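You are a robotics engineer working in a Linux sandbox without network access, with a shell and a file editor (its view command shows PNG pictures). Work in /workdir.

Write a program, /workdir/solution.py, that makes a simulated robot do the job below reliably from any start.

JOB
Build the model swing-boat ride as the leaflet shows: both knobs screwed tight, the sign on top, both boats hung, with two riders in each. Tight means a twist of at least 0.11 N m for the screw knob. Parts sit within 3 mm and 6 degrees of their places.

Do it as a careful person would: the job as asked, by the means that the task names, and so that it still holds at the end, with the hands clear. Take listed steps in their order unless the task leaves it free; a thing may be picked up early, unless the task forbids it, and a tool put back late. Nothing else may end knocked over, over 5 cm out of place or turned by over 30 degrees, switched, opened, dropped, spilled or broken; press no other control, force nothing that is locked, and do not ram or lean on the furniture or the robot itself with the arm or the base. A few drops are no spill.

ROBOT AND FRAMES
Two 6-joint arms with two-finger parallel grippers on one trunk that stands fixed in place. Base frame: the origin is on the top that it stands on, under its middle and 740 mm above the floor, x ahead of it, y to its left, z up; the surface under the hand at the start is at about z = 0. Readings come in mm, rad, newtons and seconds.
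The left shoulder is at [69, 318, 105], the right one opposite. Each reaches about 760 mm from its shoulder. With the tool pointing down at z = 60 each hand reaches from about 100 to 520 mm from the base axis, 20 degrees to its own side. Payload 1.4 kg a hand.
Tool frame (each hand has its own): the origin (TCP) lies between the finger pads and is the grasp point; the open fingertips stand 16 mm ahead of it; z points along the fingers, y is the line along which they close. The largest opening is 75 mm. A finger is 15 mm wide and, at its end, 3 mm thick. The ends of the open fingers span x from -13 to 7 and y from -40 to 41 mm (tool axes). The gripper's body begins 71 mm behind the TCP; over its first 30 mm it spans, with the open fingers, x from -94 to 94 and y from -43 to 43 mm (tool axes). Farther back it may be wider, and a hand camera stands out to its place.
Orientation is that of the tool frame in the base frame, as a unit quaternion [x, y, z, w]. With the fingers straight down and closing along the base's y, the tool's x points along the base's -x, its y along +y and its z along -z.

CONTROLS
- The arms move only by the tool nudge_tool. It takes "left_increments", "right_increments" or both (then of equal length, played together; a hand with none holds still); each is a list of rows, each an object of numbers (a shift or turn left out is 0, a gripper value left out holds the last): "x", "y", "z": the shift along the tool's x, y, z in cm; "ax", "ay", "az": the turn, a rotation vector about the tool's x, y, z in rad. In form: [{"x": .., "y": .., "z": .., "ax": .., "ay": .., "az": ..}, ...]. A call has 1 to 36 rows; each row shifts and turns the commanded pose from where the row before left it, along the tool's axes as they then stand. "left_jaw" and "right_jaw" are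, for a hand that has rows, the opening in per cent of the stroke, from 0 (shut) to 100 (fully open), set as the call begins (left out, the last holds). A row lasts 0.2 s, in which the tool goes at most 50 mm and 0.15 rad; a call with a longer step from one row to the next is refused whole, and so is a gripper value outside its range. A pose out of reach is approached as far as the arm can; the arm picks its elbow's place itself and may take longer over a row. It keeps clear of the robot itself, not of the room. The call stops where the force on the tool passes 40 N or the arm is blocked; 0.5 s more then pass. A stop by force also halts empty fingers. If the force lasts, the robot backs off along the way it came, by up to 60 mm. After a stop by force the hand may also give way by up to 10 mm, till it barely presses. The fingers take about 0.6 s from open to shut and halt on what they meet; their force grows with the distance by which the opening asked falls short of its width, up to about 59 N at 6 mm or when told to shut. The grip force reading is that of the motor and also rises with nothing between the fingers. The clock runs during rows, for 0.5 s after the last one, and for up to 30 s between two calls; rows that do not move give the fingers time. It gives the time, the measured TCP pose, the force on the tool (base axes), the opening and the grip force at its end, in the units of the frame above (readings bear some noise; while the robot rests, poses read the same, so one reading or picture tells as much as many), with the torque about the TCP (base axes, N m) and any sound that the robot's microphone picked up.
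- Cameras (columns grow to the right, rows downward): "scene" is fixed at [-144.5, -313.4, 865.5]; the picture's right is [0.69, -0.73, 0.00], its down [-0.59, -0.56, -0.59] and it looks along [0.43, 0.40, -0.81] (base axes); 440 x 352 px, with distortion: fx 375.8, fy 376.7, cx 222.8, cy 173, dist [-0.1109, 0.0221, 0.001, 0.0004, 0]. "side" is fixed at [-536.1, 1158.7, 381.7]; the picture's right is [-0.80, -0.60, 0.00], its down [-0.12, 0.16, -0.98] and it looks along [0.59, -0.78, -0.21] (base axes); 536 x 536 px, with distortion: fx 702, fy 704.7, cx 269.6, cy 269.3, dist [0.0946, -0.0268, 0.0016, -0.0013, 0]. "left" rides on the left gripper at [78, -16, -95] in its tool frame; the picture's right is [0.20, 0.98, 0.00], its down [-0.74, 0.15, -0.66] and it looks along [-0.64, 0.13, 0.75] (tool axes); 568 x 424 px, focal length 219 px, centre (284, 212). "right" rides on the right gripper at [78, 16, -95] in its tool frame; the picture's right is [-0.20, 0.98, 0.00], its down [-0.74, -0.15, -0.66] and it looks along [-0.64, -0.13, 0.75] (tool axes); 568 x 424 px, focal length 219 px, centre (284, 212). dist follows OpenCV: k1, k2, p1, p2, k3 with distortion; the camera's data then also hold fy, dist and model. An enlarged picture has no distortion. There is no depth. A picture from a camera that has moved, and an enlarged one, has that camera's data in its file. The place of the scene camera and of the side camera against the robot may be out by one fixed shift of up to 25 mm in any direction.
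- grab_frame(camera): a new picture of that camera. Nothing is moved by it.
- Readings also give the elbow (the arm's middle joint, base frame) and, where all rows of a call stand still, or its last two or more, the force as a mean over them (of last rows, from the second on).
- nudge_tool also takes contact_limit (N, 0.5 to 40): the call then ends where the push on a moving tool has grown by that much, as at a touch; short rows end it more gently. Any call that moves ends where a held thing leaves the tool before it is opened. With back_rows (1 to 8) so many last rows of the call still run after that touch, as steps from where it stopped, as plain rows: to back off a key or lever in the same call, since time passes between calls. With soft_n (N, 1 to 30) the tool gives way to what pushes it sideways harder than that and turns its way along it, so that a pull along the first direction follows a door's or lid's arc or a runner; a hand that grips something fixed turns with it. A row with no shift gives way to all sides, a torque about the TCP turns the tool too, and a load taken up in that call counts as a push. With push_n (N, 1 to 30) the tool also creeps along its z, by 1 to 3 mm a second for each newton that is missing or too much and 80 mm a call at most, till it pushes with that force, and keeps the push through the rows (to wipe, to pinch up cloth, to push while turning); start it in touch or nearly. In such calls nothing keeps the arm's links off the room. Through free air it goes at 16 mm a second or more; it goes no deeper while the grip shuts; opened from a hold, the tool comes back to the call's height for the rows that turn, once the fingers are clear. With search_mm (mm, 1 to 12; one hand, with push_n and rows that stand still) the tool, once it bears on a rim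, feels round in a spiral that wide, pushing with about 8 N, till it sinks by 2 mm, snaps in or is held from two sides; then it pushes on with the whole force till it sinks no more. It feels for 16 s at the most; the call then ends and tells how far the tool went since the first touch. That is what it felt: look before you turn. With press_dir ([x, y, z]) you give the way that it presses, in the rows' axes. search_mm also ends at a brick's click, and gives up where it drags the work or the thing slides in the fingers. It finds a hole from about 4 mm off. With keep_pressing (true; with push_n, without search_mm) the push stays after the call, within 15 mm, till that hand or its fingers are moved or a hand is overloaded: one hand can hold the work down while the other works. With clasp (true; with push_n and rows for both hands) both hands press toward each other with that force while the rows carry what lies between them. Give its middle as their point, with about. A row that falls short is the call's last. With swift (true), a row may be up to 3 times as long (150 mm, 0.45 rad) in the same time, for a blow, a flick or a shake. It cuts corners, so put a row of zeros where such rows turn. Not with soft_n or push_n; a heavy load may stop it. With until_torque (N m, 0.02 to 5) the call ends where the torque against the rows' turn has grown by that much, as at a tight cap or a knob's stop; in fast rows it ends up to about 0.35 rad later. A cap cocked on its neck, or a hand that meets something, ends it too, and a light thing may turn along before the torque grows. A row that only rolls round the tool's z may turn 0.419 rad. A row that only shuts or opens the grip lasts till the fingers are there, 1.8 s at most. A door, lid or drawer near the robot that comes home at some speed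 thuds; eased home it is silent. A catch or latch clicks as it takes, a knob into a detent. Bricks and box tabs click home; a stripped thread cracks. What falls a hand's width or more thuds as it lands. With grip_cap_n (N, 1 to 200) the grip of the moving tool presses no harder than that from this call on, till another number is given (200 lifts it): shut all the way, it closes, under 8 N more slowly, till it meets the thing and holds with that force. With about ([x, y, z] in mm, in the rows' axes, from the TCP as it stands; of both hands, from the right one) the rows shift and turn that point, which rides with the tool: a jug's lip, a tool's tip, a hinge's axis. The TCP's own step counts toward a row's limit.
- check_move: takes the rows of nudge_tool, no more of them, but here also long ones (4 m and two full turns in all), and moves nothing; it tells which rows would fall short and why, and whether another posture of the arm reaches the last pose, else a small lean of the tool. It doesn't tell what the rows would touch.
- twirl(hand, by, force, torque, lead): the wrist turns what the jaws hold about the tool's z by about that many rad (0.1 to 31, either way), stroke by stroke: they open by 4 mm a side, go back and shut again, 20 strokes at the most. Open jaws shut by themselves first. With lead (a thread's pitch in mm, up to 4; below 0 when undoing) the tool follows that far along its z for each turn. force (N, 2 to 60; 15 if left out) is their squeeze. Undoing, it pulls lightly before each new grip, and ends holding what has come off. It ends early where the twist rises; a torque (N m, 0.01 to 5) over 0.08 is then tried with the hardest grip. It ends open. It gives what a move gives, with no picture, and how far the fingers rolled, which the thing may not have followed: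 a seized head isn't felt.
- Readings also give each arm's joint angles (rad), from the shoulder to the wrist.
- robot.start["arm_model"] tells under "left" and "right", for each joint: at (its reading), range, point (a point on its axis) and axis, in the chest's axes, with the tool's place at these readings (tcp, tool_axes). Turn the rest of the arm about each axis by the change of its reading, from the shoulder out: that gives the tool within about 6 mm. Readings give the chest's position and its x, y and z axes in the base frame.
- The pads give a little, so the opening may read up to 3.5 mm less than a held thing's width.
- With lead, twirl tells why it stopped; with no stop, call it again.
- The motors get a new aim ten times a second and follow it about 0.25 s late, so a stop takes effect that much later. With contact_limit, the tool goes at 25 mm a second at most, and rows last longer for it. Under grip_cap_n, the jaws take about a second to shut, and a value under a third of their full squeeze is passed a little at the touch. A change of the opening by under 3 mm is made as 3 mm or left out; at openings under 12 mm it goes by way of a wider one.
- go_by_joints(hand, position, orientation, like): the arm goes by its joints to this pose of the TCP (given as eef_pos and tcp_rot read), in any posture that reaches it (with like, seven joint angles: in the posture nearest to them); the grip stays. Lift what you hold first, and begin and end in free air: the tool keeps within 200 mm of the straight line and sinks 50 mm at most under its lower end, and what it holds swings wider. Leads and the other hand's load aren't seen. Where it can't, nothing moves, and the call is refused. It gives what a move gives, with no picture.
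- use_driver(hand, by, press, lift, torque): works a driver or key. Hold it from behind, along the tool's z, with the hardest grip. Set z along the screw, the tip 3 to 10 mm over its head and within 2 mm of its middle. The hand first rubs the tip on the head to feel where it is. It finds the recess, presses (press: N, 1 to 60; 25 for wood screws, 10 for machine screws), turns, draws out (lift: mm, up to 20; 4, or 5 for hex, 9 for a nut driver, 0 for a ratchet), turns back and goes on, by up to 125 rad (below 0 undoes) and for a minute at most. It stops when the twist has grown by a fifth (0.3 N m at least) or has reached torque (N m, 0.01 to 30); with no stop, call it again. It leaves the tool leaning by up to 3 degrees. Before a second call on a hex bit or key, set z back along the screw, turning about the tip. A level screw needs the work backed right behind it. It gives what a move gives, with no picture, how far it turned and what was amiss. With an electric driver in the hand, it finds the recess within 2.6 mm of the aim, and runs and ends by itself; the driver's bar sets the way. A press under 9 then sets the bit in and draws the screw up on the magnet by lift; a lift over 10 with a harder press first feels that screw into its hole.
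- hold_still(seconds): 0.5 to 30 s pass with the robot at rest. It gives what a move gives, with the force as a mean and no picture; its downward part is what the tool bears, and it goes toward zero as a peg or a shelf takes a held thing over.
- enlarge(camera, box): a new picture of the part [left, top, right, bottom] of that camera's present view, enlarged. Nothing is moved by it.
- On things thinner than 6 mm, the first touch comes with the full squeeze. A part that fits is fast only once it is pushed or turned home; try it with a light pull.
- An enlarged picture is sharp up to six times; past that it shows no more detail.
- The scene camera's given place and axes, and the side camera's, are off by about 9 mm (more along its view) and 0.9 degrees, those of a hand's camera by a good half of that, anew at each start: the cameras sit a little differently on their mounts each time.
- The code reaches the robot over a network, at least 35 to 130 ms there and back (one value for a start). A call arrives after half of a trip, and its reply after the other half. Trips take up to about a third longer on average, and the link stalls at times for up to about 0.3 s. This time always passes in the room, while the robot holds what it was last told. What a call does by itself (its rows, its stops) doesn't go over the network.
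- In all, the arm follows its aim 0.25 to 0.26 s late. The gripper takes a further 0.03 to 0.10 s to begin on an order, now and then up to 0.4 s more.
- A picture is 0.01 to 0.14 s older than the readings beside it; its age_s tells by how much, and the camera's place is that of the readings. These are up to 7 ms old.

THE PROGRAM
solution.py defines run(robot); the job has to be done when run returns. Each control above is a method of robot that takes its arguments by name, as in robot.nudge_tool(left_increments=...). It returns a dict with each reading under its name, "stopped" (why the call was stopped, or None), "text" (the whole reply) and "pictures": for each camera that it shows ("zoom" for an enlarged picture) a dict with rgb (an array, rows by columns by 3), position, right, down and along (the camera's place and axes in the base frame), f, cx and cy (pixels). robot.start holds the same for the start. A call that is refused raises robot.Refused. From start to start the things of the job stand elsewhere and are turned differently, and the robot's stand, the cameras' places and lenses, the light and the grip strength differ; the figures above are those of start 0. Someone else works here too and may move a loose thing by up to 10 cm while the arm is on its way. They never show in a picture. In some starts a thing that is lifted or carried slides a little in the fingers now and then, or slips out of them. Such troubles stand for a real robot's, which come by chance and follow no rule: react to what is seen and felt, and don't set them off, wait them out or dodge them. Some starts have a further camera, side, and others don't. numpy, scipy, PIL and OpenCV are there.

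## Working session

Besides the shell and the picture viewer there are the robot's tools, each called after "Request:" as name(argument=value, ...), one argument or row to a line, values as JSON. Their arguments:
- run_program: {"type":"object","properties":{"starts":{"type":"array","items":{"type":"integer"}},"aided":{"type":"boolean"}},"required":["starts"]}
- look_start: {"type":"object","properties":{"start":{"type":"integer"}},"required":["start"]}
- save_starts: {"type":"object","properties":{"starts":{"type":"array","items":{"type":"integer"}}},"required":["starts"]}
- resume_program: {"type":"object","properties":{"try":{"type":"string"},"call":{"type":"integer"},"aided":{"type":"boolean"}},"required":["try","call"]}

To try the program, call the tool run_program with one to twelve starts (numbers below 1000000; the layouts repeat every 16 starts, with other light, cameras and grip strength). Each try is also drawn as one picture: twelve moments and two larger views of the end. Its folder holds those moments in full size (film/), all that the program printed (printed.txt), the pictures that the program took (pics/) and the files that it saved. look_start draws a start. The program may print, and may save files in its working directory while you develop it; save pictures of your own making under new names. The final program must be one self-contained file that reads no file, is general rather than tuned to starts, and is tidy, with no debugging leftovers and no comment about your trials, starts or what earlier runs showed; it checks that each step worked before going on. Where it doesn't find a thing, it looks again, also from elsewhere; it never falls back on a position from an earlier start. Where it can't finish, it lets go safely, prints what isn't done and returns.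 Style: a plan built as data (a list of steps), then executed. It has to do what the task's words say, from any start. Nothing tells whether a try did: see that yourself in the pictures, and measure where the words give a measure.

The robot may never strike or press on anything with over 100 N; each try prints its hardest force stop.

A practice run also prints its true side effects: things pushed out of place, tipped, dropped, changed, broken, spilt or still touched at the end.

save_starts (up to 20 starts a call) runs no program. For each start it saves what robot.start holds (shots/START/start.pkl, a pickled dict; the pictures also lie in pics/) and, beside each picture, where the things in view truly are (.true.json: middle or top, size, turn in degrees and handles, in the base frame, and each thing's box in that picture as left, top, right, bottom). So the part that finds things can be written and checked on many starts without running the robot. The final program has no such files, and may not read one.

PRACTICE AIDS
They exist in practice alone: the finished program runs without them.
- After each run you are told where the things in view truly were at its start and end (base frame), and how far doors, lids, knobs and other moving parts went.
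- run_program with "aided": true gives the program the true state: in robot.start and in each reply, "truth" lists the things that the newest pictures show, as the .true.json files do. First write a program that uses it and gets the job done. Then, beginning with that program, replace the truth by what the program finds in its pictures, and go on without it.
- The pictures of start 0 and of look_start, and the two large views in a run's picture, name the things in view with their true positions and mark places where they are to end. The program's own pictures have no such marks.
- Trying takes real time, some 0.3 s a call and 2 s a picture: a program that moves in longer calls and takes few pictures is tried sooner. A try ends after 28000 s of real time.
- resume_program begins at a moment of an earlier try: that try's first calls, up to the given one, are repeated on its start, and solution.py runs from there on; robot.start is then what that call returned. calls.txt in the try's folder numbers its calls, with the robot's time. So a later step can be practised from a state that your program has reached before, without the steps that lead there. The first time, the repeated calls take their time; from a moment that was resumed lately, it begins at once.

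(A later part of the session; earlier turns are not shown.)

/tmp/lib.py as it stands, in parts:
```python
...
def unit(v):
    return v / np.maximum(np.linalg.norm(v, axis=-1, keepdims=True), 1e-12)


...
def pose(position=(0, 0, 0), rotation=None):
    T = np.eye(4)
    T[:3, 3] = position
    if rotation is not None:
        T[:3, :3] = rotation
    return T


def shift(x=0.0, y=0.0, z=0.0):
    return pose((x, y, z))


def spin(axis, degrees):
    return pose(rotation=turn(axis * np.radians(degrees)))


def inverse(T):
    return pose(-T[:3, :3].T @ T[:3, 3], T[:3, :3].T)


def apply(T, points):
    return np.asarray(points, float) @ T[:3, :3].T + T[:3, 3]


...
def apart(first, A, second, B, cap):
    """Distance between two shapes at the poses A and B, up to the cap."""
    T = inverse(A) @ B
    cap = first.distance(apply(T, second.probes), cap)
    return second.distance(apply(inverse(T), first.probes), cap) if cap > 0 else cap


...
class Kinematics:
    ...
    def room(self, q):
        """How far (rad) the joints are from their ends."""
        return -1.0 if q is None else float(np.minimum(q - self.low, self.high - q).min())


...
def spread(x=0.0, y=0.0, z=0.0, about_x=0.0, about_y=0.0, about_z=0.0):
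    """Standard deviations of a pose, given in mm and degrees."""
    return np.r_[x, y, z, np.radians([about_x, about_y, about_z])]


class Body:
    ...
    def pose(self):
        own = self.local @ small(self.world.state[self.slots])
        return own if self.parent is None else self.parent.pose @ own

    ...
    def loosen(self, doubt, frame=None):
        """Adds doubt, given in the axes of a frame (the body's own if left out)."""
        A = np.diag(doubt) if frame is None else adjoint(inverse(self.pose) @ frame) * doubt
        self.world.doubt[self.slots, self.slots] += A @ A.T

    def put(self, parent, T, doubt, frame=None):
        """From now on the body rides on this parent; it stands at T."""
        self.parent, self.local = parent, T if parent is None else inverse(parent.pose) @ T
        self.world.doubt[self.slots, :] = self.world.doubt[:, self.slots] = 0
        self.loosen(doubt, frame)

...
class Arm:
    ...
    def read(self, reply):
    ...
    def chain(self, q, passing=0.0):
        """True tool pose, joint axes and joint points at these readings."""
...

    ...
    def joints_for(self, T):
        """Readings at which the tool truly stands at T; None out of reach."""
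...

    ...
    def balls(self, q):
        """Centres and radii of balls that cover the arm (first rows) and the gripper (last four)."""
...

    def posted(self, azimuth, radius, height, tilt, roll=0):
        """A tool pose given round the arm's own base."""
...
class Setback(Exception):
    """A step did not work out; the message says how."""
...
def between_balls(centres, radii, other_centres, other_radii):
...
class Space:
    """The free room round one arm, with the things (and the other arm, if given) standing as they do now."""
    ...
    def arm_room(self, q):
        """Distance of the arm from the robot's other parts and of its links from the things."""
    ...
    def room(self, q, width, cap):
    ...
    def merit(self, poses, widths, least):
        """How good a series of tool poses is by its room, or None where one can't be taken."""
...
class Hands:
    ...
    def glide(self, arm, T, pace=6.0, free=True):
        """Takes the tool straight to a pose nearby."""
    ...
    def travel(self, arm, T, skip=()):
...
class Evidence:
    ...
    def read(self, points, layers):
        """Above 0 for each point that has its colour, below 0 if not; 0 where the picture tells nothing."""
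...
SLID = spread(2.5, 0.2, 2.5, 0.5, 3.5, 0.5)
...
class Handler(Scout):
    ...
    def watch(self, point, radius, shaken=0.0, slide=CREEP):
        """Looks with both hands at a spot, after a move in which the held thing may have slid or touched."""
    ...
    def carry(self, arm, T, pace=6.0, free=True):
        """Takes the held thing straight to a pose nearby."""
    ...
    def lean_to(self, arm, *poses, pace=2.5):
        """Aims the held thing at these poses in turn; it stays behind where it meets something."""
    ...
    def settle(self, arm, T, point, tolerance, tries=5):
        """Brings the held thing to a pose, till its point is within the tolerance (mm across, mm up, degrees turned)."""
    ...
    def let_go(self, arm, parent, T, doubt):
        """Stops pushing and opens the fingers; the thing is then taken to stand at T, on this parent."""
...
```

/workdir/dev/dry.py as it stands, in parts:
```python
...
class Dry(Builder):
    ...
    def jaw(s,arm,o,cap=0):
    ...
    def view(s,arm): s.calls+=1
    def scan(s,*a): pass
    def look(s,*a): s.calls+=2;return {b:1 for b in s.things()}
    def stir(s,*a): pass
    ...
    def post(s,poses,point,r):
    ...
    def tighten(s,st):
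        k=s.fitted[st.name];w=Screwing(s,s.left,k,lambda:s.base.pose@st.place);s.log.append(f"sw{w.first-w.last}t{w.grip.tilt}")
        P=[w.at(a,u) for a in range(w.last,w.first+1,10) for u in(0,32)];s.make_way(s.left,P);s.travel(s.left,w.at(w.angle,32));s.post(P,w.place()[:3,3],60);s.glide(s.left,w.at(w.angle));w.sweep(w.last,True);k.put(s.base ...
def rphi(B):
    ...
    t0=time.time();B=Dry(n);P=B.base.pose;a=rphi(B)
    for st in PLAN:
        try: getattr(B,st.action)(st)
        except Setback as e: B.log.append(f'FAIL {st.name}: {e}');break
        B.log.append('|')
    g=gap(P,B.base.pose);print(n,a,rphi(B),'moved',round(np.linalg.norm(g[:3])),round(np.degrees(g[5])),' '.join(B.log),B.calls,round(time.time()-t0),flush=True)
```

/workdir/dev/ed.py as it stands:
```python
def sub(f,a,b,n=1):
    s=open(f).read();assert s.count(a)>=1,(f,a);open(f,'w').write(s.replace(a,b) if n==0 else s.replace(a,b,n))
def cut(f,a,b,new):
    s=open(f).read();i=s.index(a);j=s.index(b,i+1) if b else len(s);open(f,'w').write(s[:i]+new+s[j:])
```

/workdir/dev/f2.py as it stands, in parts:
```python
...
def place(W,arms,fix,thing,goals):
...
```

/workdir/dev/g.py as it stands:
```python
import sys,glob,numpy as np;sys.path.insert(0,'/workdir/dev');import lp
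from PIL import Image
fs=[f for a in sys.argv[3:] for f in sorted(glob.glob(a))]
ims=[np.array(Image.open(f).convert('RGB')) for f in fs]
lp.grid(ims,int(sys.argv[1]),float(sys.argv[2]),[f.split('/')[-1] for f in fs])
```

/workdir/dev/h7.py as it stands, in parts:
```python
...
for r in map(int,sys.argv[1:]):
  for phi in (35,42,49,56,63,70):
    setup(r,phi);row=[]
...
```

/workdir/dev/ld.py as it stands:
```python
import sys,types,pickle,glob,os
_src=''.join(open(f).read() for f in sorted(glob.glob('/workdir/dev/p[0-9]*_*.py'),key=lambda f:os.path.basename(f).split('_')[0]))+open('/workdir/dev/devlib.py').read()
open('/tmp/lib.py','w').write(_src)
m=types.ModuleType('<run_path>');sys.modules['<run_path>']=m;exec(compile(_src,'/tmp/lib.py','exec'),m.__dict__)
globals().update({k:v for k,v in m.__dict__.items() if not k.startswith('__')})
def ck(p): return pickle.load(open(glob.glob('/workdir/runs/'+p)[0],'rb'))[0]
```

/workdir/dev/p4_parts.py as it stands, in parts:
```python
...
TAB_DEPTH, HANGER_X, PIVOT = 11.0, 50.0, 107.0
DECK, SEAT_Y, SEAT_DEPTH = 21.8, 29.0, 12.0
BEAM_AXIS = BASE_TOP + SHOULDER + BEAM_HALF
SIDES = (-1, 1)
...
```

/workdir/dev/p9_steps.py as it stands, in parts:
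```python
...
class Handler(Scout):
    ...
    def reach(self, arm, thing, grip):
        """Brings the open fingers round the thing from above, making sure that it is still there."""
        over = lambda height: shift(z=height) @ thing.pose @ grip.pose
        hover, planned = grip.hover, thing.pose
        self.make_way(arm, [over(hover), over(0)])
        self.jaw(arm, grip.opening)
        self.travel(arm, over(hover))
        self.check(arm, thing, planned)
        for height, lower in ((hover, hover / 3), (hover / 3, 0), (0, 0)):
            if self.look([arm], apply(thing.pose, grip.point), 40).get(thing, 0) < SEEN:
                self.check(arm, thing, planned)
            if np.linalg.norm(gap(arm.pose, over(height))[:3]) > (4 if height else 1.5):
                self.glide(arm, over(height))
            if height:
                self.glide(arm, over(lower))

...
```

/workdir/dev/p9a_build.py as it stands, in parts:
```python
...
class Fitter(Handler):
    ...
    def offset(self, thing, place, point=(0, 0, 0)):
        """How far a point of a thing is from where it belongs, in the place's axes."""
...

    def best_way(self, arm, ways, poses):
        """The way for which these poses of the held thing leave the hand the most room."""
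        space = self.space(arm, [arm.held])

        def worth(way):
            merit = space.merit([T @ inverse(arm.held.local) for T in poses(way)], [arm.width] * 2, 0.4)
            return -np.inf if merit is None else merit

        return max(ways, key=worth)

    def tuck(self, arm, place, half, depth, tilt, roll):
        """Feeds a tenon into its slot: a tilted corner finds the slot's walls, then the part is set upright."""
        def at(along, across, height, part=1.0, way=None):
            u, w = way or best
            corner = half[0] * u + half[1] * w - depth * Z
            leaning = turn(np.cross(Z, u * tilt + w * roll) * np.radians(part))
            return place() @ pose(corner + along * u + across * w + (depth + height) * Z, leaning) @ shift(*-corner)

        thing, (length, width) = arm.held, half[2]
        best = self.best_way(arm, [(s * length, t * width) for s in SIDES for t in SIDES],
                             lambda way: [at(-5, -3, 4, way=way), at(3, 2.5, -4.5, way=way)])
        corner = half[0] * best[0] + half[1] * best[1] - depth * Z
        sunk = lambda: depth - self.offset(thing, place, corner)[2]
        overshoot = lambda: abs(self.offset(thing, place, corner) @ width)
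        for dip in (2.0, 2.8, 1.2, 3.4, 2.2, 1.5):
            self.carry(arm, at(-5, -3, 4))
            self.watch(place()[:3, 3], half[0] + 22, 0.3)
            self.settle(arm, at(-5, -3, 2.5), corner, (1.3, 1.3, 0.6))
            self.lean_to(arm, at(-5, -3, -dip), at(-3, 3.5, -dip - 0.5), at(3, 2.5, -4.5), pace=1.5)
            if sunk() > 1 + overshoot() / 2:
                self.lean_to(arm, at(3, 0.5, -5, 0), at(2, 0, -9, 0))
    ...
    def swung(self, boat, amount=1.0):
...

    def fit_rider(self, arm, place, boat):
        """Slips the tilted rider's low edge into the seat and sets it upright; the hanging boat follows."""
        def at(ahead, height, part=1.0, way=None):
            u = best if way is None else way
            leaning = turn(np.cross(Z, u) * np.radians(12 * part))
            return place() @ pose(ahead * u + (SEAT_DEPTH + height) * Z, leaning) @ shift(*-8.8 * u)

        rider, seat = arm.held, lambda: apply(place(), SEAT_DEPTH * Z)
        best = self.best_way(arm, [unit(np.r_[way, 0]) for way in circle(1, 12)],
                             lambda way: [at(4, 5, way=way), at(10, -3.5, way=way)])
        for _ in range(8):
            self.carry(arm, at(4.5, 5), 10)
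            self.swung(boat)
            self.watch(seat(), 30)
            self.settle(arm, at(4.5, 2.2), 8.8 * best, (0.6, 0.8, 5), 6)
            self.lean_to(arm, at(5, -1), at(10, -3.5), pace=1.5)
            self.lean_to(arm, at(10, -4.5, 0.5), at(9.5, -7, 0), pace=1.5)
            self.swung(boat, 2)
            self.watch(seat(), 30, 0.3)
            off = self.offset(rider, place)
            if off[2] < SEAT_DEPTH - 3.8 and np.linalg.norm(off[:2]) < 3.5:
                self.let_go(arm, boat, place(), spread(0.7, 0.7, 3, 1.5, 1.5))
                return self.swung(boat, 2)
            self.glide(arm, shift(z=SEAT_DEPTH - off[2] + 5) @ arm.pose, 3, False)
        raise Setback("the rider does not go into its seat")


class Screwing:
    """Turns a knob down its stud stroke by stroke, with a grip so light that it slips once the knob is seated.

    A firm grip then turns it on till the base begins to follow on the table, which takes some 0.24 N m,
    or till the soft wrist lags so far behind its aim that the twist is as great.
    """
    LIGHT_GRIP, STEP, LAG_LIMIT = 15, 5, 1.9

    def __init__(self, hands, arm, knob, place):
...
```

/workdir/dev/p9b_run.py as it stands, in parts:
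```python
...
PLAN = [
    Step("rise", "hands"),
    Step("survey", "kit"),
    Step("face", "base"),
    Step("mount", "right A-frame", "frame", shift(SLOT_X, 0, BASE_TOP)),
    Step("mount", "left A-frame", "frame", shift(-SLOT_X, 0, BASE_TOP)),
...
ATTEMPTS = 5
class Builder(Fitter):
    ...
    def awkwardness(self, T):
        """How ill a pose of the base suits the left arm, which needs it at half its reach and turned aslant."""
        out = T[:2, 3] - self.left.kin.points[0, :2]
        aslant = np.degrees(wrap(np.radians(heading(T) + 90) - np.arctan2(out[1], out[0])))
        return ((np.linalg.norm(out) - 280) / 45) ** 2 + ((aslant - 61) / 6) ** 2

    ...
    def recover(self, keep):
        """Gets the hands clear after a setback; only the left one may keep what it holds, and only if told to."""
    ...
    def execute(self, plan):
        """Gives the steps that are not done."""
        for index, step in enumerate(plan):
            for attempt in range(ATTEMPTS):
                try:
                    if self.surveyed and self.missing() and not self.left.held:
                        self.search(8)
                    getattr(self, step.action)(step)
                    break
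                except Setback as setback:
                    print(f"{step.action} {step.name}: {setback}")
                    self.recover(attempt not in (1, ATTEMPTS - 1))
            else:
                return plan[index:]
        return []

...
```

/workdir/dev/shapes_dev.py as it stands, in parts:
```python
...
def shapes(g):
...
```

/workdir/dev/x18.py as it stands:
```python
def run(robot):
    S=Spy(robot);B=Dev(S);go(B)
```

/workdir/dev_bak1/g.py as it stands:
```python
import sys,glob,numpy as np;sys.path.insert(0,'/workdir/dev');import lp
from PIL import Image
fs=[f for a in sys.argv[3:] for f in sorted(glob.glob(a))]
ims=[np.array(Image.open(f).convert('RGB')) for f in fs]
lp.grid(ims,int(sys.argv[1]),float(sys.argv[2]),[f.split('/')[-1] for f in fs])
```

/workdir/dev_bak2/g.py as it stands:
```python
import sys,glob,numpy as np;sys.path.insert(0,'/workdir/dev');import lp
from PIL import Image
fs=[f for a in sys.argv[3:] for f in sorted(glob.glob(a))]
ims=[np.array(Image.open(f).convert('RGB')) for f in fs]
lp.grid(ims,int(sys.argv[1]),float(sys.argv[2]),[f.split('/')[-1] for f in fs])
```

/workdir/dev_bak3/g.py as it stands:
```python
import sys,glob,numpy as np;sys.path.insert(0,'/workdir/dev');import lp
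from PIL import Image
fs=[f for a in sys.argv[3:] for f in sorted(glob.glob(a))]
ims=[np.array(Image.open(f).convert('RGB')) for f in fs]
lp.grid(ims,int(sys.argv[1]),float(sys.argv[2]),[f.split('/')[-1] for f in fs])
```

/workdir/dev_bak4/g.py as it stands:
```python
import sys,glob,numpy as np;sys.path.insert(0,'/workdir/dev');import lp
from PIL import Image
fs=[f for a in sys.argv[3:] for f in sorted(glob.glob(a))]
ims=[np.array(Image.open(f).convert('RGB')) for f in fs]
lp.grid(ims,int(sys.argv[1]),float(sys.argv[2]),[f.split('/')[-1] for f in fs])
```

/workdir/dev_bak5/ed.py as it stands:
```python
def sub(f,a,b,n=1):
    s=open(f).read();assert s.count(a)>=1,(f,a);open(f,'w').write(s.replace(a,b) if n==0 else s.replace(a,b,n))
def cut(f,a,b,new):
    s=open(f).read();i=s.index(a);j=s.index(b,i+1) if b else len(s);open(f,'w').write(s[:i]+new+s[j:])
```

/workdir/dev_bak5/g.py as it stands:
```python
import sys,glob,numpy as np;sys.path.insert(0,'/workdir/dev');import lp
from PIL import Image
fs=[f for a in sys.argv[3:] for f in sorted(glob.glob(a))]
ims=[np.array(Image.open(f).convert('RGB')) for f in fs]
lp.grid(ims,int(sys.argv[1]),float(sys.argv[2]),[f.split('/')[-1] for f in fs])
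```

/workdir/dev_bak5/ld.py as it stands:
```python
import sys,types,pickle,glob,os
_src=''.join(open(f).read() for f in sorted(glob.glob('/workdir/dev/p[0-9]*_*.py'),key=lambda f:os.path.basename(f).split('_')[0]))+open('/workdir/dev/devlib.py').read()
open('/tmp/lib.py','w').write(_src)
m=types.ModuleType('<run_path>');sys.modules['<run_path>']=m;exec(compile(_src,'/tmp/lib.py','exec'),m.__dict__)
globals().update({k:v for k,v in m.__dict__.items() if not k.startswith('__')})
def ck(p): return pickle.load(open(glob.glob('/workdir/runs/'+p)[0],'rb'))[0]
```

```bash
cd /workdir/dev; cat > /tmp/e.py <<'E'
exec(open('/workdir/dev/ed.py').read())
cut('p9a_build.py','    def best_way(','    def tuck(','''    def best_ways(self, arm, liking, poses):
        """Sorts ways by how well they are liked and by the room that these poses of the held thing leave the hand."""
        space = self.space(arm, [arm.held])
        merits = {way: space.merit([T @ inverse(arm.held.local) for T in poses(way)], [arm.width] * 2, 0.4) for way in liking}
        return sorted((way for way in liking if merits[way] is not None), key=lambda way: -merits[way] - liking[way])

''')
sub('p9a_build.py','''            u, w = way or best
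''','''            u, w = np.array(way or best)[:, None] * half[2]
''')
sub('p9a_build.py','''        thing, (length, width) = arm.held, half[2]
        best = self.best_way(arm, [(s * length, t * width) for s in SIDES for t in SIDES],
                             lambda way: [at(-5, -3, 4, way=way), at(3, 2.5, -4.5, way=way)])
        corner = half[0] * best[0] + half[1] * best[1] - depth * Z
''','''        thing, (length, width) = arm.held, half[2]
        corners = dict.fromkeys(itertools.product(SIDES, SIDES), 0)
        best, *_ = self.best_ways(arm, corners, lambda way: [at(-5, -3, 4, way=way), at(3, 2.5, -4.5, way=way)]) or corners
        corner = half[0] * best[0] * length + half[1] * best[1] * width - depth * Z
''')
cut('p9a_build.py','    def fit_rider(','class Screwing','''    def fit_rider(self, arm, place, boat):
        """Slips the tilted rider's low edge into the seat and sets it upright; the hanging boat follows."""
        def at(way, ahead, height, part=1.0):
            leaning = spin(Z, way[0]) @ shift(ahead, 0, SEAT_DEPTH + height) @ spin(Y, way[1] * part)
            return place() @ leaning @ shift(-RIDER_RADIUS) @ spin(Z, -way[0])

        rider, seat = arm.held, lambda: apply(place(), SEAT_DEPTH * Z)
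        outward = unit((place()[:3, 3] - boat.pose[:3, 3]) * [1, 1, 0])
        liking = {(azimuth, tilt): tilt / 12 + 0.5 * outward @ (place() @ spin(Z, azimuth))[:3, 0]
                  for azimuth in range(0, 360, 20) for tilt in (11, 14, 17)}
        ways = self.best_ways(arm, liking, lambda way: [at(way, 4, 5), at(way, 10, -3.5)])
        for way, dip in zip(ways, (1.5, 1.5, 2.3, 0.8, 1.5)):
            self.carry(arm, at(way, 4.5, 5), 10)
            self.post([arm.pose, at(way, 9.5, -7, 0) @ inverse(rider.local)], seat(), 15)
            self.swung(boat)
            self.watch(seat(), 30)
            self.settle(arm, at(way, 4.5, 2.2), apply(spin(Z, way[0]), RIDER_RADIUS * X), (0.6, 0.8, 5), 6)
            self.lean_to(arm, at(way, 5, -dip), at(way, 10, -dip - 2), pace=1.5)
            self.lean_to(arm, at(way, 10, -4.5, 0.5), at(way, 9.5, -7, 0), pace=1.5)
            for shaken in (0.3, 1):
                self.swung(boat, 2)
                self.watch(seat(), 30, shaken)
                off = self.offset(rider, place)
                if off[2] < SEAT_DEPTH - 4.2 and np.linalg.norm(off[:2]) < 2.3:
                    self.let_go(arm, boat, place(), spread(0.7, 0.7, 3, 1.5, 1.5))
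                    return self.swung(boat, 2)
            self.glide(arm, shift(z=SEAT_DEPTH - off[2] + 5) @ arm.pose, 3, False)
            rider.loosen(SLID * 0.6, arm.pose)
        raise Setback("the rider does not go into its seat")


''')
sub('p4_parts.py','DECK, SEAT_Y, SEAT_DEPTH = 21.8, 29.0, 12.0','DECK, SEAT_Y, SEAT_DEPTH, RIDER_RADIUS = 21.8, 29.0, 12.0, 8.8')
sub('p9b_run.py','self.recover(attempt not in (1, ATTEMPTS - 1))','self.recover(attempt not in (1, ATTEMPTS - 1) and step.kind != "rider")')
sub('dry.py','for st in PLAN:','for st in PLAN[2:]:')
sub('dry.py','def scan(s,*a): pass','def scan(s,*a): return {}')
sub('dry.py','def look(s,*a)','def look(s,*a,**k)')
E
python3 /tmp/e.py; (OMP_NUM_THREADS=1 python3 dry.py 0 1 2 3 4 5 6 7 > /tmp/d1 2>&1 &  OMP_NUM_THREADS=1 python3 dry.py 8 9 10 11 12 13 14 15 >/tmp/d2 2>&1; wait); cat /tmp/d1 /tmp/d2 | sed 's/ | / /g' | awk '{s="";for(i=1;i<=NF;i++) if($i!~/^\*?o[0-9]/ && $i!~/^L(fra|bea|kno|sig)/) s=s" "$i; print s}' | cut -c1-260
```

```text
 0 (305, 35) (291, 61) moved 16 24 Lbas/t0 sw120t40 parkr sw90t30 parkr parkr Lboa/t55[390. -35.] parkr Lboa/t65[ 398. -135.] parkr Lrid/t-5 parkr Lrid/t-5 parkr Lrid/t-5 parkr Rrid/t0 Lrid/t-5 parkr 517 35
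 1 (216, 17) (219, 61) moved 16 40 Lbas/t0 parkr sw120t35 parkr sw40t35 parkr FAIL right boat: the place of the boat is out of reach 241 15
 2 (355, 40) (308, 61) moved 57 16 Lbas/t0 parkr parkr sw120t45 sw100t30 parkr Lboa/t65[ 395. -138.] parkr Rboa/t20[ 400. -238.] parkl Lboa/t50[ 340. -160.] parkr Lrid/t-5 parkr Lrid/t-15 parkr FAIL near rider of the right boat: the left arm has no room 392 25
 3 (293, 25) (283, 60) moved 18 32 Lbas/t0 sw120t40 parkr sw90t30 parkr parkr Lboa/t50[400. -45.] parkr Lboa/t60[ 400. -145.] parkr Lrid/t-5 parkr Lrid/t-5 parkr Lrid/t-5 parkr Lrid/t-15 parkr FAIL near rider of the left boat: the left arm has no room 440 26
 4 (254, 29) (272, 61) moved 25 36 Lbas/t0 parkr sw120t40 parkr sw90t35 parkr parkr Lboa/t45[400. -35.] parkr Lboa/t55[ 394. -135.] parkr Lrid/t0 parkr Lrid/t0 parkr Lrid/t-5 parkr Lrid/t-15 parkr 487 26
 5 (239, 0) (272, 61) moved 33 60 Lbas/t0 sw120t40 parkr sw90t35 parkr Lboa/t45[401. 56.] parkr Lboa/t40[404. -44.] parkr Lrid/t0 parkr Lrid/t0 parkr Lrid/t0 parkr Lrid/t-5 parkr 481 25
 6 (245, 17) (274, 61) moved 29 44 Lbas/t0 parkr parkr sw120t40 parkr sw90t35 parkr Lboa/t50[395. -77.] parkr Rboa/t20[ 402. -177.] parkl Lboa/t40[ 340. -100.] parkr Lrid/t-5 parkr Lrid/t-5 parkr Lrid/t-15 parkr Rrid/t0 Lrid/t0 parkr 545 27
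 7 (248, 25) (264, 61) moved 16 36 Lbas/t0 sw120t40 sw80t40 parkr Lboa/t45[398. 34.] parkr !limit4 Lboa/t45[395. -66.] parkr !limit4 Lrid/t0 parkr Lrid/t0 parkr Lrid/t0 parkr Lrid/t-5 parkr 475 26
 8 (208, 35) (259, 61) moved 64 36 Lbas/t0 parkr parkr sw120t40 sw70t30 parkr parkr Lboa/t45[345. -23.] parkr !limit4 Lboa/t50[ 348. -123.] parkr !limit4 Lrid/t0 parkr Lrid/t0 parkr Lrid/t-5 parkr Lrid/t-10 parkr FAIL near rider of the left boat: the left arm 
 9 (265, 34) (273, 61) moved 16 24 Lbas/t0 parkr parkr sw120t40 parkr sw90t35 parkr Lboa/t50[405. -62.] parkr Lboa/t60[ 403. -162.] parkr Lrid/t0 parkr Lrid/t-5 parkr Lrid/t-5 parkr Rrid/t0 Lrid/t-5 parkr 513 32
 10 (266, 23) (267, 61) moved 8 36 Lbas/t0 sw120t40 parkr sw80t35 parkr Lboa/t45[400. 55.] parkr !limit4 Lboa/t40[400. -45.] parkr Lrid/t0 parkr Lrid/t0 parkr Lrid/t0 parkr Lrid/t-5 parkr 483 27
 11 (266, 7) (273, 61) moved 11 56 Lbas/t0 sw120t40 parkr sw80t30 parkr Lboa/t45[402. 67.] parkr !limit4 Lboa/t40[405. -33.] parkr Lrid/t-5 parkr Lrid/t0 parkr Lrid/t0 parkr Lrid/t-5 parkr 483 28
 12 (314, 25) (296, 61) moved 18 36 Lbas/t0 parkr sw120t40 parkr sw100t40 parkr Lboa/t55[398. -87.] parkr Rboa/t25[ 400. -187.] parkl Lboa/t35[180. 20.] parkr Lrid/t-5 parkr Lrid/t-5 parkr Lrid/t-15 parkr Rrid/t0 Lrid/t-5 parkr 537 28
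 13 (228, -2) (246, 63) moved 18 64 Lbas/t0 parkr sw120t35 parkr sw70t35 parkr FAIL right boat: the place of the boat is out of reach 241 13
 14 (291, 29) (284, 62) moved 8 32 Lbas/t0 sw120t40 parkr sw90t35 parkr parkr Lboa/t50[402. -29.] parkr !limit4 Lboa/t55[ 399. -129.] parkr Lrid/t-5 parkr Lrid/t0 parkr Lrid/t-5 parkr Lrid/t-10 parkr 487 28
 15 (304, 73) (293, 61) moved 11 -12 Lbas/t0 parkr parkr sw120t40 sw100t40 parkr Lboa/t65[ 394. -163.] parkr Rboa/t20[ 397. -263.] Lboa/t55[ 340. -180.] parkr Lrid/t-15 parkr Rrid/t0 parkl Lrid/t-5 parkr Rrid/t0 parkl Lrid/t0 parkr Rrid/t0 Lrid/t-5 parkr 597 4
```

```bash
cd /workdir/dev; sed -i 's/for phi in (35,42,49,56,63,70)/for phi in (38,43,48,53,58)/' h7.py; (OMP_NUM_THREADS=1 python3 h7.py 205 225 245 > /tmp/d1 2>&1 &  OMP_NUM_THREADS=1 python3 h7.py 270 300 >/tmp/d2 2>&1; wait); cat /tmp/d1 /tmp/d2 | sed 's/([0-9]*,-*[0-9]*)//g'; cat h10.py; OMP_NUM_THREADS=1 python3 h10.py 2>&1 | tail -22
```

```text
205 38 fr12/55 fr11/24 be12/10 kn 8/50 kn 7/20 si 5/ 7 bo 3/28 bo 3/27 ri 3/20 ri 3/24 ri 3/24 ri 3/11
205 43 fr12/56 fr12/21 be12/17 kn 8/54 kn 6/24 si 7/12 bo 3/19 bo 3/21 ri 3/20 ri 3/25 ri 3/24 ri 3/11
205 48 fr12/55 fr12/21 be12/25 kn 8/58 kn 6/22 si 7/22 bo 2/13 bo 2/12 ri 3/21 ri 3/25 ri 3/24 ri 3/12
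205 53 fr12/56 fr12/17 be12/32 kn 8/62 kn 6/23 si 7/32 bo 2/ 7 bo 2/ 5 ri 3/21 ri 3/25 ri 3/23 ri 3/12
205 58 fr12/59 fr12/ 9 be12/39 kn 8/62 kn 6/16 si 7/40 bo 0/ 0 bo 0/ 0 ri 3/22 ri 3/25 ri 3/23 ri 3/13
225 38 fr12/56 fr12/34 be12/17 kn 8/52 kn 7/24 si 7/12 bo 3/43 bo 3/29 ri 3/24 ri 3/24 ri 3/25 ri 3/18
225 43 fr12/61 fr12/35 be12/25 kn 8/57 kn 7/22 si 7/23 bo 3/32 bo 3/30 ri 3/24 ri 3/27 ri 3/25 ri 3/16
225 48 fr12/60 fr12/32 be12/34 kn 8/61 kn 6/24 si 7/33 bo 3/21 bo 3/19 ri 3/19 ri 3/27 ri 3/25 ri 3/16
225 53 fr12/60 fr12/23 be12/41 kn 8/65 kn 6/23 si 7/43 bo 3/12 bo 2/11 ri 3/20 ri 3/26 ri 3/20 ri 3/16
225 58 fr12/60 fr12/14 be12/43 kn 8/67 kn 6/22 si 7/44 bo 2/ 6 bo 0/ 0 ri 3/21 ri 3/26 ri 3/20 ri 3/17
245 38 fr12/60 fr12/42 be12/24 kn 8/54 kn 7/28 si 7/21 bo 3/46 bo 3/28 ri 3/22 ri 3/20 ri 3/25 ri 3/19
245 43 fr12/62 fr12/39 be12/33 kn 8/59 kn 7/25 si 7/32 bo 3/42 bo 3/33 ri 3/22 ri 3/28 ri 3/25 ri 3/20
245 48 fr12/66 fr12/37 be12/41 kn 8/63 kn 7/22 si 7/42 bo 3/32 bo 3/29 ri 3/22 ri 3/28 ri 3/25 ri 3/20
245 53 fr12/66 fr12/30 be12/46 kn 8/67 kn 6/23 si 7/50 bo 3/19 bo 3/17 ri 3/22 ri 3/27 ri 3/20 ri 3/20
245 58 fr12/65 fr12/19 be12/49 kn 8/70 kn 6/22 si 7/46 bo 2/10 bo 2/ 9 ri 3/23 ri 3/27 ri 3/20 ri 3/20
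270 38 fr12/68 fr12/46 be12/32 kn 8/55 kn 7/32 si 7/31 bo 3/49 bo 3/28 ri 3/19 ri 3/31 ri 3/24 ri 2/29
270 43 fr12/67 fr12/44 be12/41 kn 8/60 kn 7/29 si 7/42 bo 3/45 bo 3/33 ri 3/19 ri 3/24 ri 3/24 ri 3/21
270 48 fr12/67 fr12/41 be12/49 kn 8/65 kn 7/26 si 7/52 bo 3/42 bo 3/40 ri 3/19 ri 3/28 ri 3/25 ri 3/24
270 53 fr12/70 fr12/38 be12/50 kn 8/69 kn 6/22 si 7/53 bo 3/30 bo 3/29 ri 3/20 ri 3/27 ri 3/20 ri 3/23
270 58 fr12/73 fr12/27 be12/53 kn 8/72 kn 7/21 si 7/49 bo 3/16 bo 3/15 ri 3/20 ri 3/26 ri 3/20 ri 3/23
300 38 fr12/70 fr12/51 be12/39 kn 8/56 kn 7/36 si 7/40 bo 3/53 bo 3/30 ri 0/ 0 ri 3/31 ri 3/22 ri 2/33
300 43 fr12/74 fr12/49 be12/48 kn 8/61 kn 7/33 si 7/51 bo 3/48 bo 3/35 ri 0/ 0 ri 3/20 ri 3/22 ri 3/18
300 48 fr12/76 fr12/46 be12/57 kn 8/66 kn 7/22 si 7/61 bo 3/44 bo 3/42 ri 1/13 ri 3/28 ri 3/23 ri 3/27
300 53 fr12/75 fr12/42 be12/56 kn 8/69 kn 7/28 si 7/58 bo 3/41 bo 3/44 ri 2/14 ri 3/27 ri 3/23 ri 3/26
300 58 fr12/74 fr12/37 be12/59 kn 8/73 kn 8/21 si 7/54 bo 3/25 bo 3/27 ri 2/16 ri 3/25 ri 3/24 ri 3/26
exec(open('/workdir/dev/ld.py').read())
m.Dev=type('Dev',(Builder,),{})
for d in sorted(glob.glob('/workdir/runs/051_*')+glob.glob('/workdir/runs/048_*')):
    row=[];o=2*('051' in d)
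    for k in (0,1,4,6,8):
        g=glob.glob(f'{d}/ck_*_{k+o}.pkl')
        if not g: continue
        B=pickle.load(open(g[0],'rb'))[0];v=B.base.pose[:2,3]-B.left.kin.points[0,:2];row.append((round(np.linalg.norm(v)),round(heading(B.base.pose)+90-np.degrees(np.arctan2(v[1],v[0])))))
    print(d[-12:],row,[ (a.camera.local[:3,3]-[78,(16 if a.name=='right' else -16),-95]).round() for a in B.arms])
s/048_start0 [(305, 35), (252, 52), (253, 53), (255, 47), (245, 40)] [array([-3., -0., -6.]), array([-3., -2.,  1.])]
/048_start15 [(298, 75), (290, 56), (291, 56), (294, 49), (292, 46)] [array([  2.,  -2., -10.]), array([-0.,  1., -0.])]
s/048_start3 [(308, 23), (283, 52), (285, 52), (287, 45), (275, 41)] [array([-7.,  6.,  0.]), array([ 3.,  5., -8.])]
s/048_start4 [(275, 25), (272, 51), (273, 51), (274, 46), (269, 44)] [array([-3.,  1., -2.]), array([ 4.,  4., -8.])]
s/048_start6 [(249, 16), (267, 50), (270, 51), (273, 42), (267, 37)] [array([ 1., -4.,  4.]), array([-3.,  4.,  0.])]
s/048_start7 [(268, 24), (273, 52)] [array([ 9., -2., -6.]), array([  8.,  -1., -22.])]
s/048_start8 [(205, 35), (255, 52), (254, 52), (257, 46), (251, 43)] [array([ 3., -0., -9.]), array([  5.,  -6., -12.])]
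s/048_start9 [(260, 34), (267, 53), (269, 50), (264, 44), (255, 40)] [array([-0., -1.,  2.]), array([-2.,  0., -2.])]
051_start101 [(230, 1), (267, 52), (265, 52), (265, 44), (262, 42)] [array([-4., -1.,  2.]), array([-2., -6.,  7.])]
051_start106 [(256, 25), (258, 51), (267, 50), (269, 44), (259, 39)] [array([ 5., -8., -4.]), array([  8.,   5., -21.])]
051_start107 [(262, 8), (274, 51), (273, 51), (272, 47), (265, 43)] [array([-2., -0., -3.]), array([-2., -4.,  1.])]
051_start110 [(277, 30), (273, 53), (276, 53), (278, 47), (267, 41)] [array([ 4., -2., -7.]), array([ 3., -1., -1.])]
051_start117 [(224, 1), (259, 53), (259, 55), (258, 51), (256, 49)] [array([-1.,  3.,  2.]), array([-4., -1., -1.])]
051_start122 [(284, 25), (278, 51), (280, 51), (282, 52)] [array([ 1.,  4., -1.]), array([  4.,   3., -18.])]
051_start126 [(285, 30), (280, 53), (280, 53), (282, 47), (271, 41)] [array([-1.,  8.,  3.]), array([ 7.,  2., -4.])]
s/051_start7 [(267, 22), (271, 53), (273, 53), (273, 48), (263, 42)] [array([ 9., -3., -5.]), array([  7.,  -1., -19.])]
```

```bash
cd /workdir/dev; cat > /tmp/e.py <<'E'
exec(open('/workdir/dev/ed.py').read())
sub('p9b_run.py','((np.linalg.norm(out) - 280) / 45) ** 2 + ((aslant - 61) / 6)','((np.linalg.norm(out) - 278) / 35) ** 2 + ((aslant - 59) / 6)')
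sub('dry.py','k.put(s.base,w.place(),spread());s.glide(s.left,w.at(w.angle,32))','k.put(s.base,w.place(),spread());s.glide(s.left,w.at(w.angle,32));K=pose(w.place()[:3,3]);s.base.put(None,K@spin(Z,-5.5)@inverse(K)@s.base.pose,spread())')
sub('dry.py',"except Setback as e: B.log","except Setback as e:\n          if os.environ.get('TB'): import traceback;traceback.print_exc();print([a.q.round(2) for a in B.arms],B.left.pose[:3,3],between_balls(*B.left.balls(B.left.q),*B.right.balls(B.right.q)))\n          B.log")
E
python3 /tmp/e.py; cat > dryall.sh <<'E'
cd /workdir/dev
(OMP_NUM_THREADS=1 python3 dry.py 0 1 2 3 4 5 6 7 > /tmp/d1 2>&1 &  OMP_NUM_THREADS=1 python3 dry.py 8 9 10 11 12 13 14 15 >/tmp/d2 2>&1; wait); cat /tmp/d1 /tmp/d2 | sed 's/ | / /g' | awk '{s="";for(i=1;i<=NF;i++) if($i!~/^\*?o[0-9]/ && $i!~/^L(fra|bea|kno|sig|bas)/ && $i!~/^park/) s=s" "$i; print s}' | sed 's/\[[^]]*\]//g' | cut -c1-230
E
TB=1 bash dryall.sh
```

```text
 0 (305, 35) (287, 48) moved 19 13 sw120t40 sw100t40 Lboa/t40 Lboa/t65 Lrid/t0 Lrid/t-5 Lrid/t-5 Rrid/t0 Lrid/t-10 507 38
 1 (216, 17) (224, 44) moved 10 25 sw110t35 sw70t35 Lboa/t40 Lboa/t35 Lrid/t0 Lrid/t-5 Lrid/t0 Lrid/t-10 485 32
 Traceback (most recent call last):
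 File "/workdir/dev/dry.py", line 60, in <module>
 try: getattr(B,st.action)(st)
 ~~~~~~~~~~~~~~~~~~~~^^^^
 File "/tmp/lib.py", line 1921, in mount
 self.fetch(step.kind, stations())
 ~~~~~~~~~~^^^^^^^^^^^^^^^^^^^^^^^
 File "/tmp/lib.py", line 1576, in fetch
 return self.pick(self.left, thing, grip)
 ~~~~~~~~~^^^^^^^^^^^^^^^^^^^^^^^^
 File "/tmp/lib.py", line 1459, in pick
 self.grasp(arm, thing, grip)
 ~~~~~~~~~~^^^^^^^^^^^^^^^^^^
 File "/workdir/dev/dry.py", line 31, in grasp
 s.want=grip.width-1;s.log.append(f'{arm.name.upper()}{thing.kind}/t{grip.tilt}'+('w' if grip.width==11.6 else '')+(str(thing.pose.round()) if thing.kind in('boat',) else ''));super().grasp(arm,thing,grip)
 ~~~~~~~~~~~~~^^^^^^^^^^^^^^^^
 File "/tmp/lib.py", line 1448, in grasp
 self.reach(arm, thing, grip)
 ~~~~~~~~~~^^^^^^^^^^^^^^^^^^
 File "/tmp/lib.py", line 1437, in reach
 self.travel(arm, over(hover))
 ~~~~~~~~~~~^^^^^^^^^^^^^^^^^^
 File "/tmp/lib.py", line 987, in travel
 route = self.space(arm, skip).route(goal, arm.width)
 File "/tmp/lib.py", line 861, in route
 raise Setback(f"the {self.arm.name} arm has no room")
 <run_path>.Setback: the left arm has no room
 ), array()]  292.0071957003345
 2 (355, 40) (296, 48) moved 73 1 sw120t45 sw100t35 Lboa/t65 Rboa/t20 Lboa/t50 Lrid/t-5 Lrid/t-15 FAIL near rider of the right boat: the left arm has no room 394 20
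 Traceback (most recent call last):
 File "/workdir/dev/dry.py", line 60, in <module>
 try: getattr(B,st.action)(st)
 ~~~~~~~~~~~~~~~~~~~~^^^^
 File "/tmp/lib.py", line 1921, in mount
 self.fetch(step.kind, stations())
 ~~~~~~~~~~^^^^^^^^^^^^^^^^^^^^^^^
 File "/tmp/lib.py", line 1576, in fetch
 return self.pick(self.left, thing, grip)
 ~~~~~~~~~^^^^^^^^^^^^^^^^^^^^^^^^
 File "/tmp/lib.py", line 1459, in pick
 self.grasp(arm, thing, grip)
 ~~~~~~~~~~^^^^^^^^^^^^^^^^^^
 File "/workdir/dev/dry.py", line 31, in grasp
 s.want=grip.width-1;s.log.append(f'{arm.name.upper()}{thing.kind}/t{grip.tilt}'+('w' if grip.width==11.6 else '')+(str(thing.pose.round()) if thing.kind in('boat',) else ''));super().grasp(arm,thing,grip)
 ~~~~~~~~~~~~~^^^^^^^^^^^^^^^^
 File "/tmp/lib.py", line 1448, in grasp
 self.reach(arm, thing, grip)
 ~~~~~~~~~~^^^^^^^^^^^^^^^^^^
 File "/tmp/lib.py", line 1437, in reach
 self.travel(arm, over(hover))
 ~~~~~~~~~~~^^^^^^^^^^^^^^^^^^
 File "/tmp/lib.py", line 987, in travel
 route = self.space(arm, skip).route(goal, arm.width)
 File "/tmp/lib.py", line 861, in route
 raise Setback(f"the {self.arm.name} arm has no room")
 <run_path>.Setback: the left arm has no room
 ), array()]  455.47151523133505
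 3 (293, 25) (278, 48) moved 16 21 sw120t40 sw90t30 Lboa/t40 Lboa/t65 Lrid/t0 Lrid/t-5 Lrid/t-5 Lrid/t-15 FAIL near rider of the left boat: the left arm has no room 442 32
 4 (254, 29) (268, 48) moved 16 21 sw120t40 sw90t30 Lboa/t40 Lboa/t60 Lrid/t0 Lrid/t-5 Lrid/t-5 Lrid/t-15 483 29
 5 (239, 0) (272, 47) moved 35 45 sw120t40 sw90t30 Lboa/t35 Lboa/t40 Lrid/t0 Lrid/t-5 Lrid/t0 Lrid/t-10 483 31
 6 (245, 17) (271, 48) moved 28 29 sw120t40 sw90t30 Lboa/t50 Rboa/t20 Lboa/t40 Lrid/t0 Lrid/t-5 Lrid/t-15 Rrid/t0 Lrid/t-10 539 32
 7 (248, 25) (264, 48) moved 17 21 sw120t40 sw90t30 Lboa/t40 Lboa/t45 Lrid/t0 Lrid/t-5 Lrid/t0 Lrid/t-10 477 29
 Traceback (most recent call last):
 File "/workdir/dev/dry.py", line 60, in <module>
 try: getattr(B,st.action)(st)
 ~~~~~~~~~~~~~~~~~~~~^^^^
 File "/tmp/lib.py", line 1921, in mount
 self.fetch(step.kind, stations())
 ~~~~~~~~~~^^^^^^^^^^^^^^^^^^^^^^^
 File "/tmp/lib.py", line 1576, in fetch
 return self.pick(self.left, thing, grip)
 ~~~~~~~~~^^^^^^^^^^^^^^^^^^^^^^^^
 File "/tmp/lib.py", line 1459, in pick
 self.grasp(arm, thing, grip)
 ~~~~~~~~~~^^^^^^^^^^^^^^^^^^
 File "/workdir/dev/dry.py", line 31, in grasp
 s.want=grip.width-1;s.log.append(f'{arm.name.upper()}{thing.kind}/t{grip.tilt}'+('w' if grip.width==11.6 else '')+(str(thing.pose.round()) if thing.kind in('boat',) else ''));super().grasp(arm,thing,grip)
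 ~~~~~~~~~~~~~^^^^^^^^^^^^^^^^
 File "/tmp/lib.py", line 1448, in grasp
 self.reach(arm, thing, grip)
 ~~~~~~~~~~^^^^^^^^^^^^^^^^^^
 File "/tmp/lib.py", line 1437, in reach
 self.travel(arm, over(hover))
 ~~~~~~~~~~~^^^^^^^^^^^^^^^^^^
 File "/tmp/lib.py", line 987, in travel
 route = self.space(arm, skip).route(goal, arm.width)
 File "/tmp/lib.py", line 861, in route
 raise Setback(f"the {self.arm.name} arm has no room")
 <run_path>.Setback: the left arm has no room
 ), array()]  462.12483790747217
 8 (208, 35) (259, 46) moved 64 21 sw120t40 sw90t40 Lboa/t35 Lboa/t60 Lrid/t0 Lrid/t-5 Lrid/t-5 Lrid/t-10 FAIL near rider of the left boat: the left arm has no room 446 30
 9 (265, 34) (275, 47) moved 10 13 sw120t40 sw90t30 Lboa/t45 Lboa/t65 Lrid/t0 Lrid/t-5 Lrid/t-5 Rrid/t0 Lrid/t-10 517 32
 10 (266, 23) (267, 48) moved 15 21 sw120t40 sw90t30 Lboa/t40 Lboa/t40 Lrid/t0 Lrid/t-5 Lrid/t0 Lrid/t-5 483 30
 11 (266, 7) (272, 46) moved 11 41 sw110t35 sw90t30 Lboa/t35 Lboa/t40 Lrid/t0 Lrid/t-5 Lrid/t0 Lrid/t-10 483 29
 12 (314, 25) (281, 48) moved 34 21 sw120t40 sw90t30 Lboa/t50 Rboa/t20 Lboa/t20 Lrid/t0 Lrid/t-5 Lrid/t-10 Rrid/t0 Lrid/t-5 541 31
 13 (228, -2) (250, 45) moved 24 49 sw110t35 sw80t30 Lboa/t35 Lboa/t45 Lrid/t0 Lrid/t-5 Lrid/t0 Lrid/t-10 477 31
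 14 (291, 29) (283, 47) moved 8 17 sw120t45 sw90t25 Lboa/t35 Lboa/t60 Lrid/t0 Lrid/t-5 Lrid/t-5 Lrid/t-10 479 31
 15 (304, 73) (287, 47) moved 18 -27 sw120t45 sw90t25 Lboa/t65 Rboa/t20 Lboa/t55 Lrid/t-5 Rrid/t0 Lrid/t-5 Rrid/t0 Lrid/t0 Rrid/t0 Lrid/t-5 601 35
```

```bash
cd /workdir/dev; cat > /tmp/e.py <<'E'
exec(open('/workdir/dev/ed.py').read())
sub('p9_steps.py','''        self.jaw(arm, grip.opening)
        self.travel(arm, over(hover))
''','''        if arm.width > grip.opening + 4:
            self.jaw(arm, grip.opening)
        self.travel(arm, over(hover))
        self.jaw(arm, grip.opening)
''')
E
python3 /tmp/e.py; OMP_NUM_THREADS=1 python3 dry.py 2 3 8 | sed 's/.*| Lrid/Lrid/' | cut -c1-200;  grep -n "def fit_rider" -A3 devlib.py devrun.py; ./build.sh x18.py
```

```text
Lrid/t-15 parkr FAIL near rider of the right boat: the left arm has no room 396 19
Lrid/t-15 parkr FAIL near rider of the left boat: the left arm has no room 443 30
Lrid/t-10 parkr FAIL near rider of the left boat: the left arm has no room 447 30
```

```bash
cd /workdir/dev; cat > h16.py <<'E'
exec(open('/workdir/dev/dry.py').read().split("if __name__")[0])
def why(sp,q,w):
    arm=sp.arm;T=arm.chain(q)[0];out=[('joint',round(arm.kin.room(q),3)),('arm',round(sp.arm_room(q),1))]
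    moving=[('f',f.shape,shift(y=s*w/2)) for f,s in zip(arm.fingers,SIDES)]+[('palm',arm.palm.shape,np.eye(4)),('cam',arm.camera.shape,arm.camera.local)]
    for nm,sh,l in moving:
        for osh,oT in sp.obstacles:
            d=apart(osh,oT,sh,T@l,8)
            if d<8: out.append((nm,next((k for k,v in B.shapes.items() if v is osh),'?'),round(d,1)))
    return out
o=Space.route
def route(s,goal,w):
    try: return o(s,goal,w)
    except Setback: print('start',why(s,s.arm.q,w),'goal',why(s,goal,w));raise
Space.route=route
B=Dry(int(sys.argv[1]))
for st in PLAN[2:]:
    try: getattr(B,st.action)(st)
    except Setback as e: print(st.name,e);break
E
(OMP_NUM_THREADS=1 python3 h16.py 3 & OMP_NUM_THREADS=1 python3 h16.py 2; wait) 2>&1 | sed 's/np.float64//g'
```

```text
start [('joint', 0.027), ('arm', 30), ('f', 'rider', (7.8)), ('f', 'boat', (6.8))] goal [('joint', 0.109), ('arm', (-2.0))]
near rider of the right boat the left arm has no room
start [('joint', 0.094), ('arm', 30), ('f', 'boat', (7.8))] goal [('joint', 0.106), ('arm', (-3.7))]
near rider of the left boat the left arm has no room
```

```bash
cd /workdir/dev; python3 - <<'E'
s=open('h16.py').read()
s=s.replace("why(s,goal,w));raise","why(s,goal,w));a,ra=s.arm.balls(goal);R=B.right;print(R.kin.low,R.kin.high,s.arm.chain(goal)[0][:3,3]);[print(P,(D:=np.linalg.norm(a[:,None]-(b:=R.balls(R.joints_for(R.posted(*P))))[0],axis=2)-ra[:,None]-b[1]).min().round(),np.unravel_index(D.argmin(),D.shape),b[0][8].round()) for P in ((-50,230,250,30),(-50,290,250,30),(-70,290,250,30),(-50,340,250,30),(-80,340,250,30))];raise")
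open('h16.py','w').write(s)
E
(OMP_NUM_THREADS=1 python3 h16.py 3 > /tmp/d1 & OMP_NUM_THREADS=1 python3 h16.py 2; wait; cat /tmp/d1) 2>&1 | sed 's/np.float64//g;s/np.int64//g'
```

```text
start [('joint', 0.027), ('arm', 30), ('f', 'rider', (7.8)), ('f', 'boat', (6.8))] goal [('joint', 0.109), ('arm', (-2.0))]
[-2.58 -1.54  0.03 -1.54  0.03 -2.06] [3.02 2.06 2.65 1.54 3.11 2.06] [ 224.68 -186.98   86.62]
(-50, 230, 250, 30) 48.0 ((17), (4)) [  14. -245.  353.]
(-50, 290, 250, 30) 50.0 ((17), (3)) [  47. -285.  366.]
(-70, 290, 250, 30) 53.0 ((17), (4)) [  53. -282.  366.]
(-50, 340, 250, 30) 52.0 ((17), (3)) [  79. -322.  369.]
(-80, 340, 250, 30) 62.0 ((17), (3)) [  65. -328.  369.]
near rider of the right boat the left arm has no room
start [('joint', 0.094), ('arm', 30), ('f', 'boat', (7.8))] goal [('joint', 0.106), ('arm', (-3.7))]
[-2.58 -1.54  0.03 -1.54  0.03 -2.06] [3.02 2.06 2.65 1.54 3.11 2.06] [ 227.18 -194.45   86.64]
(-50, 230, 250, 30) 47.0 ((17), (4)) [  14. -245.  353.]
(-50, 290, 250, 30) 48.0 ((17), (3)) [  48. -285.  366.]
(-70, 290, 250, 30) 52.0 ((17), (4)) [  53. -282.  366.]
(-50, 340, 250, 30) 50.0 ((17), (3)) [  79. -322.  369.]
(-80, 340, 250, 30) 60.0 ((17), (3)) [  65. -328.  369.]
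near rider of the left boat the left arm has no room
```

```bash
cd /workdir/dev; python3 g.py 4 0.8 '/workdir/shots/0/pics/000_s*.png' '/workdir/shots/5/pics/000_s*.png' '/workdir/shots/15/pics/000_s*.png' '/workdir/shots/2/pics/000_s*.png'
```

```text
(no output)
```

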